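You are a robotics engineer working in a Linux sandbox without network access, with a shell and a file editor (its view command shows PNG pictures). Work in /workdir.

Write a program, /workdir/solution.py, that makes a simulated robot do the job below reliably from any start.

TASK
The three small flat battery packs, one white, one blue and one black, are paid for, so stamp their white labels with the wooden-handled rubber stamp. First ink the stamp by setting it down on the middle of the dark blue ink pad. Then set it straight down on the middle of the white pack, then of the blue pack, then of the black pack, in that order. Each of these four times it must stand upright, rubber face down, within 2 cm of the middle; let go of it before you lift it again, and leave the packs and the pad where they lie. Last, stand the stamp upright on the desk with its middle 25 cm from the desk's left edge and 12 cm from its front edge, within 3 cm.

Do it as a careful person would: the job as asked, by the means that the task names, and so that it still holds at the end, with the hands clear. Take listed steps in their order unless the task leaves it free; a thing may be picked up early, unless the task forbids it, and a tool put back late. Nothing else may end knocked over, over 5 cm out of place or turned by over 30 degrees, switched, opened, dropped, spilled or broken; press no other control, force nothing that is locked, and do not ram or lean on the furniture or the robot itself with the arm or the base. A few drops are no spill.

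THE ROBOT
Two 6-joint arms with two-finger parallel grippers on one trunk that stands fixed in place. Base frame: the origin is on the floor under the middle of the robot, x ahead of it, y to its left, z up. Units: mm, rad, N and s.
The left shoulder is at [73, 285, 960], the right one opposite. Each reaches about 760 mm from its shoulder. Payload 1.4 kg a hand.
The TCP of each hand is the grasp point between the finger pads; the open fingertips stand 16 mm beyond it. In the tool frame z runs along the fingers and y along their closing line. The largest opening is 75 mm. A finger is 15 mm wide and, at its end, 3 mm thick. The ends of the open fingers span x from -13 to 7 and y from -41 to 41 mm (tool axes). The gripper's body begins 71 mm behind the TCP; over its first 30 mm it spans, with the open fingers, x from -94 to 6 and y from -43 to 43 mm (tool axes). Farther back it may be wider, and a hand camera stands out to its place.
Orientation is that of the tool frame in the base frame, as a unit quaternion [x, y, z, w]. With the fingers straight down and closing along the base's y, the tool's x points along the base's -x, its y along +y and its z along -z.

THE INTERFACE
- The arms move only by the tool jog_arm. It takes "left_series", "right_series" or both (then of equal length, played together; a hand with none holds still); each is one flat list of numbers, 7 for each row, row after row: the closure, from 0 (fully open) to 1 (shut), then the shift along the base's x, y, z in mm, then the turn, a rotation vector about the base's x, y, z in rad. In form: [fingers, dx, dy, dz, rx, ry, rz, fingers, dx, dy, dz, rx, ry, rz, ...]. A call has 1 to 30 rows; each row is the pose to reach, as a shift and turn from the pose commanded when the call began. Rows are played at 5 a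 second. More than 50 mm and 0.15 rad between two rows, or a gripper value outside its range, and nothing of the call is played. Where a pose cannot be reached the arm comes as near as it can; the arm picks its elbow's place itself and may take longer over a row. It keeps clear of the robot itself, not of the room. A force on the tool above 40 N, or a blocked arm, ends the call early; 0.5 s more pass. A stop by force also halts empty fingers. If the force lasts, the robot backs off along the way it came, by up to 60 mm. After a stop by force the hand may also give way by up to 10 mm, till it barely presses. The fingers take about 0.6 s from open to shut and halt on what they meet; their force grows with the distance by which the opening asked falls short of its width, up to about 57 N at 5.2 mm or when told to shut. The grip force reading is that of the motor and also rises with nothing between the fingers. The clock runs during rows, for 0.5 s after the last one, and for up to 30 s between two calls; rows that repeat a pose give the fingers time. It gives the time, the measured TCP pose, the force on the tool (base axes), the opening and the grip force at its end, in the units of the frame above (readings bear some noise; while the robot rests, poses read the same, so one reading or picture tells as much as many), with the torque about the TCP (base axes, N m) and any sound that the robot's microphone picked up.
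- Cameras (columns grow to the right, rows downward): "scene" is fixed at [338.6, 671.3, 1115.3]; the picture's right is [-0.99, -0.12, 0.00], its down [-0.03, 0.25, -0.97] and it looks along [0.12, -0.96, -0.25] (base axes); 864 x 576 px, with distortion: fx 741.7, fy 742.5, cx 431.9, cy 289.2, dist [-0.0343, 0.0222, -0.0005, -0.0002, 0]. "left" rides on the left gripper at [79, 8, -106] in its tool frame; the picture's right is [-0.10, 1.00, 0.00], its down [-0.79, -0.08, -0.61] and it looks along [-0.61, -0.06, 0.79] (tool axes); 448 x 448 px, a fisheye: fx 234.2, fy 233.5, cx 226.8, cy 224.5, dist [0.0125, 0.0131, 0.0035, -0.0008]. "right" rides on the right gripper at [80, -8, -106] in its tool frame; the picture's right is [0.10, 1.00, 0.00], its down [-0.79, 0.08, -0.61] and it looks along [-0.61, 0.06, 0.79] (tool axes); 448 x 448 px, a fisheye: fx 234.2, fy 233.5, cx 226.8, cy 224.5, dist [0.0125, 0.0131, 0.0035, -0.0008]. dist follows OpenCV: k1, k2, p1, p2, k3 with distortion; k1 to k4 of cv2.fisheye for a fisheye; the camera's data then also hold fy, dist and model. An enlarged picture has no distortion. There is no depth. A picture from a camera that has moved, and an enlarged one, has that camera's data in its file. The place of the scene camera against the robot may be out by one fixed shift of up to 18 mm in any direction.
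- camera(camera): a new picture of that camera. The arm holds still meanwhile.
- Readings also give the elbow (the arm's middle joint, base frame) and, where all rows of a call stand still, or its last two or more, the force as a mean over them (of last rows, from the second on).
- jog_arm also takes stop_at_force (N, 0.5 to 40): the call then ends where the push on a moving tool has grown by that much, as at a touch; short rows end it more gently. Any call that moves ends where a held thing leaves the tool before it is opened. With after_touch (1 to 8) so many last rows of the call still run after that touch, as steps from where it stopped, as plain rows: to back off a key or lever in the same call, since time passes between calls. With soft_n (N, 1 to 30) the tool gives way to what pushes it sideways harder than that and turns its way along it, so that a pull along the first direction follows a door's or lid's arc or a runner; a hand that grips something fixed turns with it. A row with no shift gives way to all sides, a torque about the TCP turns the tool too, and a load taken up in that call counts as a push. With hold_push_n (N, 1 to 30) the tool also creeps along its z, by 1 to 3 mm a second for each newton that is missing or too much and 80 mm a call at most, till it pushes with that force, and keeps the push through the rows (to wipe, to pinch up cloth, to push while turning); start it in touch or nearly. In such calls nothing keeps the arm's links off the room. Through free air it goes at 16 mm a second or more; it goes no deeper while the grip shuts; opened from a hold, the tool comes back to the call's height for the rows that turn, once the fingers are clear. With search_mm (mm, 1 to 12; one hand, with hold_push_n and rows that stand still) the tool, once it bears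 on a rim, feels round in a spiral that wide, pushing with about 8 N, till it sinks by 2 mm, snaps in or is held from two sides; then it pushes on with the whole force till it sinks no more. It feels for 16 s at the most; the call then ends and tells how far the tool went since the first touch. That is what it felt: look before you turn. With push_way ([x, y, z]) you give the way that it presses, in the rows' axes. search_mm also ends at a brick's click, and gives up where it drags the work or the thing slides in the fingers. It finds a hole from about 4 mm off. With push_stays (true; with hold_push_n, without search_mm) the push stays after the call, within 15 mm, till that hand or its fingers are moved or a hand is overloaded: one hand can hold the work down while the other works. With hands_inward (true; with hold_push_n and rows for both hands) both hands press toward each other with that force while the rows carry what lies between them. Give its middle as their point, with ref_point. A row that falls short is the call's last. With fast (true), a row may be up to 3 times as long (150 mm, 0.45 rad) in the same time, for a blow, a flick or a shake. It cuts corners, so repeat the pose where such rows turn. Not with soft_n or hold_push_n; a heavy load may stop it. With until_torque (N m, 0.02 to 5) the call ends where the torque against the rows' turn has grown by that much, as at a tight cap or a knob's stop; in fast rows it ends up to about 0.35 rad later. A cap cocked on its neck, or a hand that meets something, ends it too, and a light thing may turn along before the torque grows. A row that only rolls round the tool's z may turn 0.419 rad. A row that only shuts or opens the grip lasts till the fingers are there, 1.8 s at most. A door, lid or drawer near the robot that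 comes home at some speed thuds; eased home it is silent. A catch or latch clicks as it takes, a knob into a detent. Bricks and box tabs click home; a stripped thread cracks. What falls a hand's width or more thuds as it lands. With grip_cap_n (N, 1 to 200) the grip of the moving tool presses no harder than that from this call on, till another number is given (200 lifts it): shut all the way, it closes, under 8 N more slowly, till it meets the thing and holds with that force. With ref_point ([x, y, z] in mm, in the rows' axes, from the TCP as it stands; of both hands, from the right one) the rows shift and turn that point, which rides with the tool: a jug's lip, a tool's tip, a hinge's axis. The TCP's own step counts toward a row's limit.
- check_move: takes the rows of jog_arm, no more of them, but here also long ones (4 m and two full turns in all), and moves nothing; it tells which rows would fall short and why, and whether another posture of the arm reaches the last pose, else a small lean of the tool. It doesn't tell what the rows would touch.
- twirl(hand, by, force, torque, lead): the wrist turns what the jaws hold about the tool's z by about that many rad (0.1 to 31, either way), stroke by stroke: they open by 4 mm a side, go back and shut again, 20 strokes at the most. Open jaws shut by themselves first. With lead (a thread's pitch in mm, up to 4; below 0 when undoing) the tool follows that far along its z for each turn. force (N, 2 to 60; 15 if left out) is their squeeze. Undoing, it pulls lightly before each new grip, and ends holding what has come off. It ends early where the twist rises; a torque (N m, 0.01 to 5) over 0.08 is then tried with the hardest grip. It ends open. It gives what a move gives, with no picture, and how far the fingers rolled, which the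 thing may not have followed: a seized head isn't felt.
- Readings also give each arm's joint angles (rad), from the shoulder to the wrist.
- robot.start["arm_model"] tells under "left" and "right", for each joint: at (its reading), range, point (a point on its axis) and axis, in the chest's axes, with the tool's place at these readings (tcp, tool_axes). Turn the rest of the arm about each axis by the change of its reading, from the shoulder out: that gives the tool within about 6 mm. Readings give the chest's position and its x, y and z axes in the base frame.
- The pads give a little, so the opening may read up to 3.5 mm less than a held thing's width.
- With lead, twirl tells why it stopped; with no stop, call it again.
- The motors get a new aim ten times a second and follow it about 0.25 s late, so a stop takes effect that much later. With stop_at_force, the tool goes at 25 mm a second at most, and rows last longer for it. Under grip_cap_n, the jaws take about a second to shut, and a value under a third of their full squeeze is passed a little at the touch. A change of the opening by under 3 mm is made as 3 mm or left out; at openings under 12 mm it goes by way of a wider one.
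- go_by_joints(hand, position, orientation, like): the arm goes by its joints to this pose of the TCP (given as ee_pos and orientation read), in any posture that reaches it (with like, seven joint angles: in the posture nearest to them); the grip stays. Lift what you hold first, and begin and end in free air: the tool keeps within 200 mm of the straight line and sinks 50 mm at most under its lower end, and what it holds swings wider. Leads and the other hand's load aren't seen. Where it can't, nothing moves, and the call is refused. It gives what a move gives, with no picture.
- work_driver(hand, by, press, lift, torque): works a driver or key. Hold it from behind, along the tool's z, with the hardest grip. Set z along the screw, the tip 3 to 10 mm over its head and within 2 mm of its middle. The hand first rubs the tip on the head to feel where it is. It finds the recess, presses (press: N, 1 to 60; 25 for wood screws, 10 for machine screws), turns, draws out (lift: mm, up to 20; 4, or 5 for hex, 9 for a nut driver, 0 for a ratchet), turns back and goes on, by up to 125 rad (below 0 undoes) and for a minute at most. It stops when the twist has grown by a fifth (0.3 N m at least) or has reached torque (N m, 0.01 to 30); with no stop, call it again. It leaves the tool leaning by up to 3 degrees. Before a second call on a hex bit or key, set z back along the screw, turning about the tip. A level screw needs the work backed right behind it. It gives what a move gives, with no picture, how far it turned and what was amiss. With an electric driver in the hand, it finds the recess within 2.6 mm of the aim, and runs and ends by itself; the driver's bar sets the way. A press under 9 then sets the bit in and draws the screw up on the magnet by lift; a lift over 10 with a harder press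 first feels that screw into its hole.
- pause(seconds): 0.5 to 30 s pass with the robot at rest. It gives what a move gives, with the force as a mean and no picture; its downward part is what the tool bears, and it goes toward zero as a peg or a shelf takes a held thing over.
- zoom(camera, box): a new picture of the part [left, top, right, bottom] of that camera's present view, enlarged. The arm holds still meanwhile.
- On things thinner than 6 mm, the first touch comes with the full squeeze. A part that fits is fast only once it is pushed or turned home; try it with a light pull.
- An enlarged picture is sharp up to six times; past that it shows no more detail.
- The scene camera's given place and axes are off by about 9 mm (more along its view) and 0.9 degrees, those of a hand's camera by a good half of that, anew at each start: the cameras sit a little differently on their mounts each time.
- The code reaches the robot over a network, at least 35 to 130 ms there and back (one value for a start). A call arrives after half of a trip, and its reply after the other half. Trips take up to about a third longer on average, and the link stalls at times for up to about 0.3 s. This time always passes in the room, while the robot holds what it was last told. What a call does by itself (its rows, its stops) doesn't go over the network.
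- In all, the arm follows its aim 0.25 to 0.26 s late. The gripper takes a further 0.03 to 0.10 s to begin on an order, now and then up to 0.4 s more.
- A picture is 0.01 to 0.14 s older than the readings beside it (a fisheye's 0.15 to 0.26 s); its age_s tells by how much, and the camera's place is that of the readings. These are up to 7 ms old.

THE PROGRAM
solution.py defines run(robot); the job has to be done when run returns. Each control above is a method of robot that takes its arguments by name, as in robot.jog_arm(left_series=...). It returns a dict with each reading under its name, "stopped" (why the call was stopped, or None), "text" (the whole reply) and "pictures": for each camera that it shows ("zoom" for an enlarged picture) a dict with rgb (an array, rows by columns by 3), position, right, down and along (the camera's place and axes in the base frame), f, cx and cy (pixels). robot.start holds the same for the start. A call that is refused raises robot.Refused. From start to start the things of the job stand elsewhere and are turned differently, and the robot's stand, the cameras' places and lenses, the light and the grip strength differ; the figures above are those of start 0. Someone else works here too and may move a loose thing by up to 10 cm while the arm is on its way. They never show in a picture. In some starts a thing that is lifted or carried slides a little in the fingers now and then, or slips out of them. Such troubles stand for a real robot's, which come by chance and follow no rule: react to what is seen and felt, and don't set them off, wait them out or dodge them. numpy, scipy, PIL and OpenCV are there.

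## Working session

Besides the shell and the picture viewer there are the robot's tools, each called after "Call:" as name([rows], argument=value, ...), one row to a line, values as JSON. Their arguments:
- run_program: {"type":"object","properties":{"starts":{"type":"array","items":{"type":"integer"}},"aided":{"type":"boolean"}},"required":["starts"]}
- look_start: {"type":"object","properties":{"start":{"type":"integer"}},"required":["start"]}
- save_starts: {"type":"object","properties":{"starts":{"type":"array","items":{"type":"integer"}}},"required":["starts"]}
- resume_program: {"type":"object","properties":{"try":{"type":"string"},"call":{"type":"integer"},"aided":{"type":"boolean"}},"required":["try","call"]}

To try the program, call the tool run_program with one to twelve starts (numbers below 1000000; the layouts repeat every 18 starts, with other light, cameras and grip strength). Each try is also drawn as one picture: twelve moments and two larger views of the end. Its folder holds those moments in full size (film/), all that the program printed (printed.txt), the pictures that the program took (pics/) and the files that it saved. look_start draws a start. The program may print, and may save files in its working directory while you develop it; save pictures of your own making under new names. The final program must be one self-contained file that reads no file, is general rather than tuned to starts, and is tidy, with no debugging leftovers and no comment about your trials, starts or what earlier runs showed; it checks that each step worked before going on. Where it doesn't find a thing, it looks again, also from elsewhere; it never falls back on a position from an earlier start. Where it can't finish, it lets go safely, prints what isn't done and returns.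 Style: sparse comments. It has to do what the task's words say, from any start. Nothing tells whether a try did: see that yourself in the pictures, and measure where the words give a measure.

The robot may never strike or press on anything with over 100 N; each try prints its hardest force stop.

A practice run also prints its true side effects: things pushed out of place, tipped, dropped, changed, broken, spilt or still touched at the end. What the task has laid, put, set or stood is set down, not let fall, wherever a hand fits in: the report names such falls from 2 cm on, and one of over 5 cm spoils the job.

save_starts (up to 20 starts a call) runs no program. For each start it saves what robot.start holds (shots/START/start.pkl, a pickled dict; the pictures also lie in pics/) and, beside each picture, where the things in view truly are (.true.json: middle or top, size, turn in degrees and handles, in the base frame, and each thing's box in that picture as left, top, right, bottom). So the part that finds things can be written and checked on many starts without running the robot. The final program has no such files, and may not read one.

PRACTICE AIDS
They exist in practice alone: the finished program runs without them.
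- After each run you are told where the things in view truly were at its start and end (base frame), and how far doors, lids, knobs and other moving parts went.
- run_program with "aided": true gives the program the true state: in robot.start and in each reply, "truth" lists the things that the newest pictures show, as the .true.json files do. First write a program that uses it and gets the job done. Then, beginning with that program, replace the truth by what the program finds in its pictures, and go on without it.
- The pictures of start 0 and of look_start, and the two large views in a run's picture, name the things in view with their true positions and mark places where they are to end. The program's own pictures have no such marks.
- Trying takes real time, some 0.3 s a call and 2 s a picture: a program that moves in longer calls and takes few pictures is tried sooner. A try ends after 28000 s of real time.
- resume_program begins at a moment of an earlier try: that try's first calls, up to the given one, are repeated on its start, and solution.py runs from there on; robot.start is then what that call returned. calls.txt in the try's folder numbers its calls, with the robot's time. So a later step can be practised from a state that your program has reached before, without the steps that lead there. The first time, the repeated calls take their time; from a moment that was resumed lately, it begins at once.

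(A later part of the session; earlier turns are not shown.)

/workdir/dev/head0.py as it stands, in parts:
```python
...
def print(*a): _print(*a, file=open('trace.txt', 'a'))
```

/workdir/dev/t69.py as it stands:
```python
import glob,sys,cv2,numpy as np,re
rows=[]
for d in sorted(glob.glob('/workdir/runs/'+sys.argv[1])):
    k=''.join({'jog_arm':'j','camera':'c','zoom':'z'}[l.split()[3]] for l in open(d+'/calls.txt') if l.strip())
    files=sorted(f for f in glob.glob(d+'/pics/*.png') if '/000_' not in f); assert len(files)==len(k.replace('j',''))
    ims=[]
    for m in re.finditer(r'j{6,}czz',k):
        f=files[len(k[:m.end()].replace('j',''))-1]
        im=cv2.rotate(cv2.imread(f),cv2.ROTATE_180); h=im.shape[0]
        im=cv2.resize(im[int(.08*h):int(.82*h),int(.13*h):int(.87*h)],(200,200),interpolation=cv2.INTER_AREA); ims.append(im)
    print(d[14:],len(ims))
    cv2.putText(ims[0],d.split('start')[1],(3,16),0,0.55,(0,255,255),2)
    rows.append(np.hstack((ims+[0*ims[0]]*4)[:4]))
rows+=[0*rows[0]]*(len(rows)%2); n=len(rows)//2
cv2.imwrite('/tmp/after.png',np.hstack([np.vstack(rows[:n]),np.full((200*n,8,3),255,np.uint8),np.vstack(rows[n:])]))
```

View /tmp/one.png

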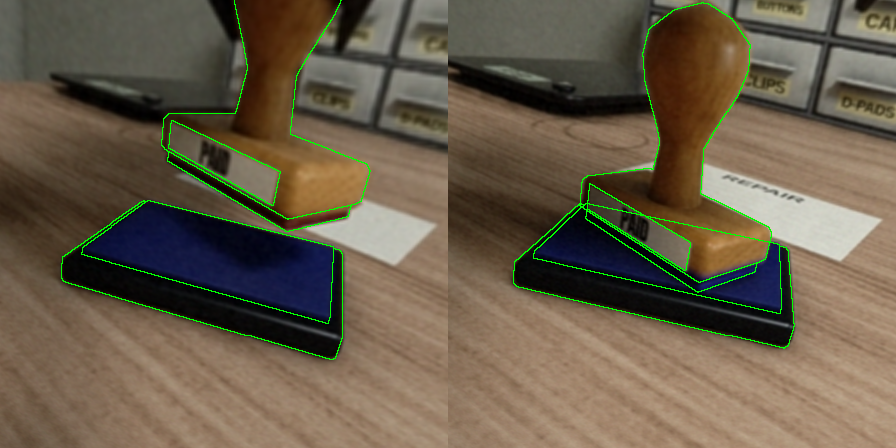

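Call:
run_program(starts=[199998,422210,622212,822213,97786,309090,909105,16001])

```text
start 199998: the program ran to its end; ended at 206 s after 157 calls; force stops 0; side effects: none; picture: runs/025_start199998/film.png
truly, at the start (base frame, mm): rubber stamp middle [483.0, -208.0, 799.0], turned -90.0 degrees; open ink pad middle [598.0, -33.0, 765.0], turned -90.0 degrees; white cell pack middle [632.0, -334.0, 765.0], turned 75.0 degrees; blue cell pack middle [567.0, -311.0, 765.0], turned 124.0 degrees; black cell pack middle [454.0, -286.0, 765.0], turned -10.0 degrees; repair desk middle [790.0, -450.0, 380.0], turned -90.0 degrees; repair card middle [710.0, -20.0, 760.0], turned -86.0 degrees
truly, at the end (base frame, mm): rubber stamp middle [523.0, 87.0, 799.0], turned -62.0 degrees; open ink pad middle [598.0, -33.0, 765.0], turned -90.0 degrees; white cell pack middle [632.0, -334.0, 765.0], turned 75.0 degrees; blue cell pack middle [567.0, -311.0, 765.0], turned 124.0 degrees; black cell pack middle [454.0, -286.0, 765.0], turned -10.0 degrees; repair desk middle [790.0, -450.0, 380.0], turned -90.0 degrees
truly, parts that move: parts scale tare button slides from 0 (shut) to 2 (open) mm: -0 at the start, -0 to -0 on the way, -0 at the end; charge key slides from 0 (shut) to 2 (open) mm: -0 at the start, -0 to -0 on the way, -0 at the end
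Done: find the desk's corner
Done: set the stamp on the ink pad
Done: set the stamp on the white pack
Done: set the stamp on the blue pack
Done: set the stamp on the black pack
Done: stand the stamp at its place

start 422210: the program ran to its end; ended at 205 s after 150 calls; force stops 0; side effects: none; picture: runs/025_start422210/film.png
truly, at the start (base frame, mm): rubber stamp middle [462.0, 72.0, 799.0], turned -90.0 degrees; open ink pad middle [570.0, -9.0, 765.0], turned -70.0 degrees; white cell pack middle [523.0, -292.0, 765.0], turned 7.0 degrees; blue cell pack middle [452.0, -211.0, 765.0], turned 130.0 degrees; black cell pack middle [379.0, -206.0, 765.0], turned 170.0 degrees; repair desk middle [740.0, -400.0, 380.0], turned -90.0 degrees; screw dish middle [665.0, -165.0, 772.0], turned -90.0 degrees
truly, at the end (base frame, mm): rubber stamp middle [466.0, 148.0, 799.0], turned -84.0 degrees; open ink pad middle [570.0, -9.0, 765.0], turned -70.0 degrees; white cell pack middle [524.0, -292.0, 765.0], turned 8.0 degrees; blue cell pack middle [452.0, -211.0, 765.0], turned 130.0 degrees; black cell pack middle [379.0, -206.0, 765.0], turned 170.0 degrees; repair desk middle [740.0, -400.0, 380.0], turned -90.0 degrees
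truly, parts that move: parts scale tare button slides from 0 (shut) to 2 (open) mm: -0 at the start, -0 to -0 on the way, -0 at the end; charge key slides from 0 (shut) to 2 (open) mm: -0 at the start, -0 to -0 on the way, -0 at the end; left trigger turns from 0 (shut) to 18 (open) degrees: -0 at the start, -0 to -0 on the way, -0 at the end
Done: find the desk's corner
Done: set the stamp on the ink pad
Done: set the stamp on the white pack
Done: set the stamp on the blue pack
Done: set the stamp on the black pack
Done: stand the stamp at its place

start 622212: the program ran to its end; ended at 215 s after 166 calls; force stops 0; side effects: none; picture: runs/025_start622212/film.png
truly, at the start (base frame, mm): rubber stamp middle [396.0, -13.0, 799.0], turned -90.0 degrees; open ink pad middle [551.0, -24.0, 765.0], turned 83.0 degrees; white cell pack middle [528.0, -118.0, 765.0], turned -79.0 degrees; blue cell pack middle [470.0, -286.0, 765.0], turned -87.0 degrees; black cell pack middle [379.0, -279.0, 765.0], turned -107.0 degrees; repair desk middle [740.0, -400.0, 380.0], turned -90.0 degrees; repair card middle [660.0, 30.0, 760.0], turned -86.0 degrees; brass screw middle [653.0, -180.0, 775.0], turned 94.0 degrees; brass screw middle [654.0, -162.0, 775.0], turned -156.0 degrees; screw dish middle [665.0, -165.0, 772.0], turned -90.0 degrees; parts scale tare button middle [704.0, 215.0, 779.0], slid to -0.0 (shut 0.0, open 2.0); brass screw middle [678.0, -168.0, 775.0], turned -36.0 degrees; brass screw middle [676.0, -151.0, 775.0], turned -106.0 degrees
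truly, at the end (base frame, mm): rubber stamp middle [464.0, 151.0, 799.0], turned -84.0 degrees; open ink pad middle [551.0, -24.0, 765.0], turned 83.0 degrees; white cell pack middle [528.0, -118.0, 765.0], turned -79.0 degrees; blue cell pack middle [470.0, -286.0, 765.0], turned -86.0 degrees; black cell pack middle [379.0, -279.0, 765.0], turned -107.0 degrees; repair desk middle [740.0, -400.0, 380.0], turned -90.0 degrees; brass screw middle [653.0, -180.0, 775.0], turned 94.0 degrees; brass screw middle [654.0, -162.0, 775.0], turned -156.0 degrees
truly, parts that move: parts scale tare button slides from 0 (shut) to 2 (open) mm: -0 at the start, -0 to -0 on the way, -0 at the end; charge key slides from 0 (shut) to 2 (open) mm: -0 at the start, -0 to -0 on the way, -0 at the end
Done: find the desk's corner
Done: set the stamp on the ink pad
Done: set the stamp on the white pack
Done: set the stamp on the blue pack
Done: set the stamp on the black pack
Done: stand the stamp at its place

start 822213: the program ran to its end; ended at 247 s after 188 calls; force stops 0; side effects: none; picture: runs/025_start822213/film.png
truly, at the start (base frame, mm): rubber stamp middle [389.0, 30.0, 799.0], turned -90.0 degrees; open ink pad middle [485.0, -18.0, 765.0], turned 58.0 degrees; white cell pack middle [534.0, -299.0, 765.0], turned 47.0 degrees; blue cell pack middle [586.0, -66.0, 765.0], turned -88.0 degrees; black cell pack middle [402.0, -289.0, 765.0], turned 118.0 degrees; repair desk middle [740.0, -400.0, 380.0], turned -90.0 degrees; brass screw middle [653.0, -180.0, 775.0], turned 94.0 degrees; brass screw middle [654.0, -162.0, 775.0], turned -156.0 degrees; screw dish middle [665.0, -165.0, 772.0], turned -90.0 degrees; brass screw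 middle [678.0, -168.0, 775.0], turned -36.0 degrees; brass screw middle [676.0, -151.0, 775.0], turned -106.0 degrees; repair card middle [660.0, 30.0, 760.0], turned -86.0 degrees; black precision screwdriver middle [697.0, -487.0, 769.0], turned 161.0 degrees; pouch battery middle [747.0, -405.0, 773.0], turned -62.0 degrees; grey-faced rumble motor middle [738.0, -432.0, 772.0], turned -86.0 degrees; silver-faced rumble motor middle [761.0, -382.0, 772.0], turned -94.0 degrees
truly, at the end (base frame, mm): rubber stamp middle [461.0, 159.0, 799.0], turned -88.0 degrees; open ink pad middle [485.0, -18.0, 765.0], turned 58.0 degrees; white cell pack middle [534.0, -299.0, 765.0], turned 47.0 degrees; blue cell pack middle [586.0, -66.0, 765.0], turned -88.0 degrees; black cell pack middle [402.0, -289.0, 765.0], turned 118.0 degrees; repair desk middle [740.0, -400.0, 380.0], turned -90.0 degrees; brass screw middle [653.0, -180.0, 775.0], turned 94.0 degrees; brass screw middle [654.0, -162.0, 775.0], turned -156.0 degrees
truly, parts that move: parts scale tare button slides from 0 (shut) to 2 (open) mm: -0 at the start, -0 to -0 on the way, -0 at the end; charge key slides from 0 (shut) to 2 (open) mm: -0 at the start, -0 to -0 on the way, -0 at the end
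Done: find the desk's corner
Done: set the stamp on the ink pad
Done: set the stamp on the white pack
Done: set the stamp on the blue pack
Done: set the stamp on the black pack
Done: stand the stamp at its place

start 97786: the program ran to its end; ended at 183 s after 139 calls; force stops 0; side effects: none; picture: runs/025_start97786/film.png
truly, at the start (base frame, mm): rubber stamp middle [433.0, -78.0, 799.0], turned -90.0 degrees; open ink pad middle [539.0, -111.0, 765.0], turned -154.0 degrees; white cell pack middle [612.0, -267.0, 765.0], turned 141.0 degrees; blue cell pack middle [472.0, -297.0, 765.0], turned -27.0 degrees; black cell pack middle [450.0, -194.0, 765.0], turned 9.0 degrees; repair desk middle [790.0, -450.0, 380.0], turned -90.0 degrees; screw dish middle [715.0, -215.0, 772.0], turned -90.0 degrees
truly, at the end (base frame, mm): rubber stamp middle [520.0, 98.0, 799.0], turned -81.0 degrees; open ink pad middle [539.0, -111.0, 765.0], turned -154.0 degrees; white cell pack middle [614.0, -267.0, 765.0], turned 141.0 degrees; blue cell pack middle [472.0, -297.0, 765.0], turned -27.0 degrees; black cell pack middle [452.0, -194.0, 765.0], turned 9.0 degrees; repair desk middle [790.0, -450.0, 380.0], turned -90.0 degrees
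truly, parts that move: parts scale tare button slides from 0 (shut) to 2 (open) mm: -0 at the start, -0 to -0 on the way, -0 at the end; inner thumbstick turns from 0 (shut) to 22 (open) degrees: 0 at the start, 0 to 0 on the way, 0 at the end
Done: find the desk's corner
Done: set the stamp on the ink pad
Done: set the stamp on the white pack
Done: set the stamp on the blue pack
Done: set the stamp on the black pack
Done: stand the stamp at its place

start 309090: the program ran to its end; ended at 222 s after 160 calls; force stops 0; side effects: none; picture: runs/025_start309090/film.png
truly, at the start (base frame, mm): rubber stamp middle [432.0, -97.0, 799.0], turned -90.0 degrees; open ink pad middle [566.0, -51.0, 765.0], turned 166.0 degrees; white cell pack middle [518.0, -316.0, 765.0], turned -71.0 degrees; blue cell pack middle [586.0, -244.0, 765.0], turned -112.0 degrees; black cell pack middle [498.0, -158.0, 765.0], turned -164.0 degrees; repair desk middle [790.0, -450.0, 380.0], turned -90.0 degrees; repair card middle [710.0, -20.0, 760.0], turned -86.0 degrees
truly, at the end (base frame, mm): rubber stamp middle [515.0, 103.0, 799.0], turned -78.0 degrees; open ink pad middle [566.0, -51.0, 765.0], turned 166.0 degrees; white cell pack middle [518.0, -316.0, 765.0], turned -71.0 degrees; blue cell pack middle [586.0, -244.0, 765.0], turned -112.0 degrees; black cell pack middle [498.0, -158.0, 765.0], turned -164.0 degrees; repair desk middle [790.0, -450.0, 380.0], turned -90.0 degrees
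truly, parts that move: parts scale tare button slides from 0 (shut) to 2 (open) mm: -0 at the start, -0 to -0 on the way, -0 at the end; left trigger turns from 0 (shut) to 18 (open) degrees: -0 at the start, -0 to -0 on the way, -0 at the end; right trigger turns from 0 (shut) to 18 (open) degrees: -0 at the start, -0 to -0 on the way, -0 at the end; inner thumbstick turns from 0 (shut) to 22 (open) degrees: 0 at the start, 0 to 0 on the way, 0 at the end
Done: find the desk's corner
Done: set the stamp on the ink pad
Done: set the stamp on the white pack
Done: set the stamp on the blue pack
Done: set the stamp on the black pack
Done: stand the stamp at its place

start 909105: the program ran to its end; ended at 212 s after 164 calls; force stops 0; side effects: none; picture: runs/025_start909105/film.png
truly, at the start (base frame, mm): rubber stamp middle [582.0, 47.0, 799.0], turned -90.0 degrees; open ink pad middle [664.0, 13.0, 765.0], turned 127.0 degrees; white cell pack middle [553.0, -27.0, 765.0], turned -89.0 degrees; blue cell pack middle [582.0, -148.0, 765.0], turned 58.0 degrees; black cell pack middle [514.0, -225.0, 765.0], turned 178.0 degrees; repair desk middle [840.0, -350.0, 380.0], turned -90.0 degrees; repair card middle [760.0, 80.0, 760.0], turned -86.0 degrees
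truly, at the end (base frame, mm): rubber stamp middle [560.0, 199.0, 799.0], turned -78.0 degrees; open ink pad middle [664.0, 13.0, 765.0], turned 127.0 degrees; white cell pack middle [553.0, -27.0, 765.0], turned -89.0 degrees; blue cell pack middle [582.0, -148.0, 765.0], turned 58.0 degrees; black cell pack middle [516.0, -225.0, 765.0], turned 178.0 degrees; repair desk middle [840.0, -350.0, 380.0], turned -90.0 degrees
truly, parts that move: parts scale tare button slides from 0 (shut) to 2 (open) mm: -0 at the start, -0 to -0 on the way, -0 at the end; charge key slides from 0 (shut) to 2 (open) mm: -0 at the start, -0 to -0 on the way, -0 at the end
Done: find the desk's corner
Done: set the stamp on the ink pad
Done: set the stamp on the white pack
Done: set the stamp on the blue pack
Done: set the stamp on the black pack
Done: stand the stamp at its place

start 16001: the program ran to its end; ended at 202 s after 157 calls; force stops 0; side effects: none; picture: runs/025_start16001/film.png
truly, at the start (base frame, mm): rubber stamp middle [513.0, -23.0, 799.0], turned -90.0 degrees; open ink pad middle [647.0, -24.0, 765.0], turned 69.0 degrees; white cell pack middle [588.0, -338.0, 765.0], turned -47.0 degrees; blue cell pack middle [504.0, -287.0, 765.0], turned 84.0 degrees; black cell pack middle [531.0, -165.0, 765.0], turned -123.0 degrees; repair desk middle [840.0, -450.0, 380.0], turned -90.0 degrees
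truly, at the end (base frame, mm): rubber stamp middle [575.0, 102.0, 799.0], turned -82.0 degrees; open ink pad middle [647.0, -24.0, 765.0], turned 69.0 degrees; white cell pack middle [588.0, -338.0, 765.0], turned -47.0 degrees; blue cell pack middle [504.0, -287.0, 765.0], turned 84.0 degrees; black cell pack middle [531.0, -165.0, 765.0], turned -123.0 degrees; repair desk middle [840.0, -450.0, 380.0], turned -90.0 degrees
truly, parts that move: parts scale tare button slides from 0 (shut) to 2 (open) mm: -0 at the start, -0 to -0 on the way, -0 at the end; charge key slides from 0 (shut) to 2 (open) mm: -0 at the start, -0 to -0 on the way, -0 at the end
Done: find the desk's corner
Done: set the stamp on the ink pad
Done: set the stamp on the white pack
Done: set the stamp on the blue pack
Done: set the stamp on the black pack
Done: stand the stamp at its place
```

```bash
cd /workdir/dev; python t69.py '025_*' | tr '\n' ';'; echo; python t70.py '025_*'; python - <<'E'
import numpy as np
for s,c,e in ((199998,(790,-450),(523,87)),(422210,(740,-400),(466,148)),(622212,(740,-400),(464,151)),(822213,(740,-400),(461,159)),(97786,(790,-450),(520,98)),(309090,(790,-450),(515,103)),(909105,(840,-350),(560,199)),(16001,(840,-450),(575,102))):
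    print(s,'final miss',round(np.hypot(e[0]-c[0]+270,e[1]-c[1]-550)),'mm')
print('layouts',sorted({s%18 for s in [730112,58213,914407,267781,481930,3377,650024,129856,803541,392675,77462,546319,199998,422210,622212,822213,97786,309090,909105,16001]}))
E
cd /workdir; for d in runs/025_*; do cmp -s $d/solution.py solution.py || echo "differs $d"; done; grep -nE "open\(|pickle|truth|import |print\(" solution.py; sed -n '24,33p;322,332p;474,492p' solution.py
```

```text
025_start16001 4;025_start199998 4;025_start309090 4;025_start422210 4;025_start622212 4;025_start822213 4;025_start909105 4;025_start97786 4;
start16001    2.1 mm dz -0 (0.8,0.8) |  4.2 mm dz +0 (0.8,0.6) |  4.7 mm dz -2 (0.9,0.8) |  1.6 mm dz -1 (0.9,0.8)
start199998   3.9 mm dz +1 (0.8,0.8) |  2.1 mm dz -1 (0.8,0.7) |  4.8 mm dz +0 (0.8,0.9) |  2.4 mm dz -0 (0.8,0.8)
start309090   0.9 mm dz +2 (0.9,0.8) |  2.2 mm dz -1 (0.8,0.7) |  2.7 mm dz +1 (0.8,0.9) |  1.0 mm dz -0 (0.9,0.9)
start422210   1.9 mm dz -0 (0.8,0.8) |  4.3 mm dz -3 (0.8,0.6) |  1.9 mm dz -1 (0.8,0.9) |  3.3 mm dz +1 (0.8,0.6)
start622212   2.2 mm dz +0 (0.9,0.8) |  2.1 mm dz -2 (0.9,0.7) |  1.2 mm dz -1 (0.8,0.9) |  2.0 mm dz -1 (0.8,0.8)
start822213   2.5 mm dz +3 (0.9,0.8) |  1.6 mm dz -0 (0.8,0.7) |  2.8 mm dz +1 (0.9,0.6) |  1.6 mm dz +2 (0.8,0.8)
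start909105   1.4 mm dz +1 (0.7,0.7) |  4.0 mm dz -0 (0.8,0.6) |  1.5 mm dz +2 (0.9,0.9) |  5.5 mm dz +6 (0.9,0.8)
start97786    1.0 mm dz +1 (0.9,0.9) |  3.3 mm dz -0 (0.8,0.7) |  1.1 mm dz +1 (0.8,0.9) |  2.9 mm dz +4 (0.9,0.9)
max offset 5.5 median 2.2
199998 final miss 13 mm
422210 final miss 4 mm
622212 final miss 6 mm
822213 final miss 13 mm
97786 final miss 2 mm
309090 final miss 6 mm
909105 final miss 10 mm
16001 final miss 5 mm
layouts [0, 1, 2, 3, 4, 5, 6, 7, 8, 9, 10, 11, 12, 13, 14, 15, 16, 17]
2:from collections import deque
4:import cv2
5:import numpy as np
6:from numpy.linalg import norm
7:from scipy.spatial.transform import Rotation
780:                print(f"Setback: {failure}")
790:        print(f"Done: {steps.pop(0)[0]}")
794:        print(f"Not done: {'; '.join(step[0] for step in steps)}")


def turn_between(a, b):
    return Rotation.from_matrix(b @ a.T).as_rotvec()


# Colours of the parts of things; each has a map of evidence in a picture.
WOOD, WHITE, BLUE, BLACK, PALE, GREY, PAPER, RUBBER = range(1, 9)


            best = plain.max(), grid.reshape(-1, 3)[plain.argmax()], turn(UP * yaw)
    return best


class Arm:
    """One arm with its camera. Its straight moves allow for the friction in its joints."""

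    STIFFNESS = np.array([80, 80, 80, 80, 10, 10]) * 1e3

    def __init__(self, robot, side):
        self.robot, self.side, self.closure = robot, side, 0.0

TARGETS = ("ink pad", *PACKS)
PLACE_FROM_CORNER = np.array([120.0, -250.0, 0.0])
LOOKOUTS = (("right", (430, -165, 1000)), ("right", (410, -20, 1000)), ("right", (440, -340, 1010)),
            ("left", (400, 130, 1000)), ("left", (400, 0, 1000)), ("right", (340, -200, 960)))
SIDEWAYS = Rotation.from_euler("ZYZ", [np.pi / 2, np.pi, 0]).as_matrix()
KNOB_IN_HAND = np.array([-4.0, 0.0, -2.0])
CARRY_HEIGHT = 36.0


def tilt_of(R):
    return np.arccos(min(R[2, 2], 1))


def reach_of(lean):
    return np.interp(np.degrees(lean), [45, 60], [655, 708])


class Job:
```

View /tmp/after.png

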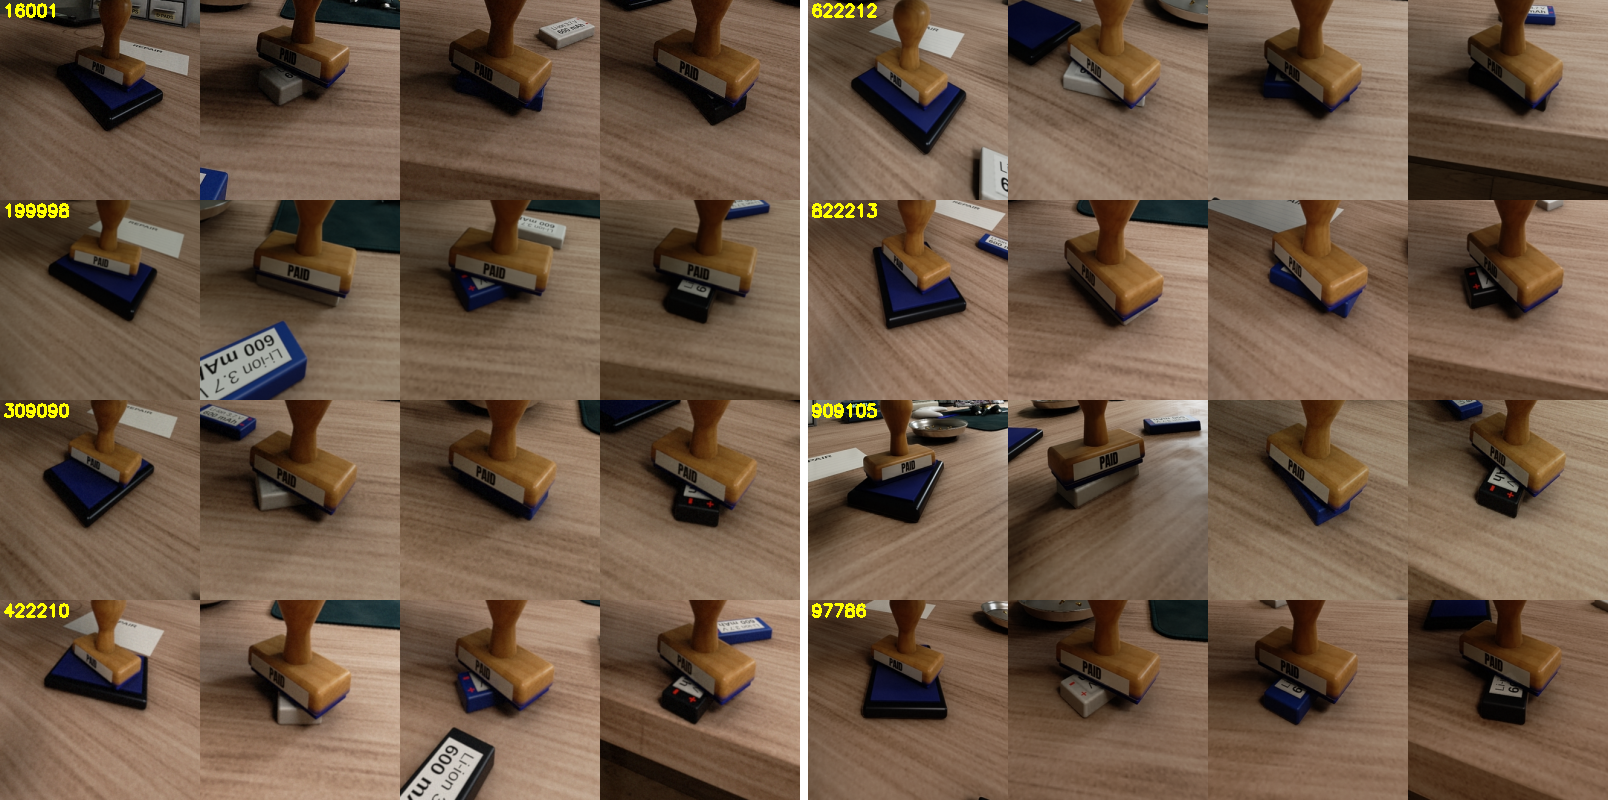

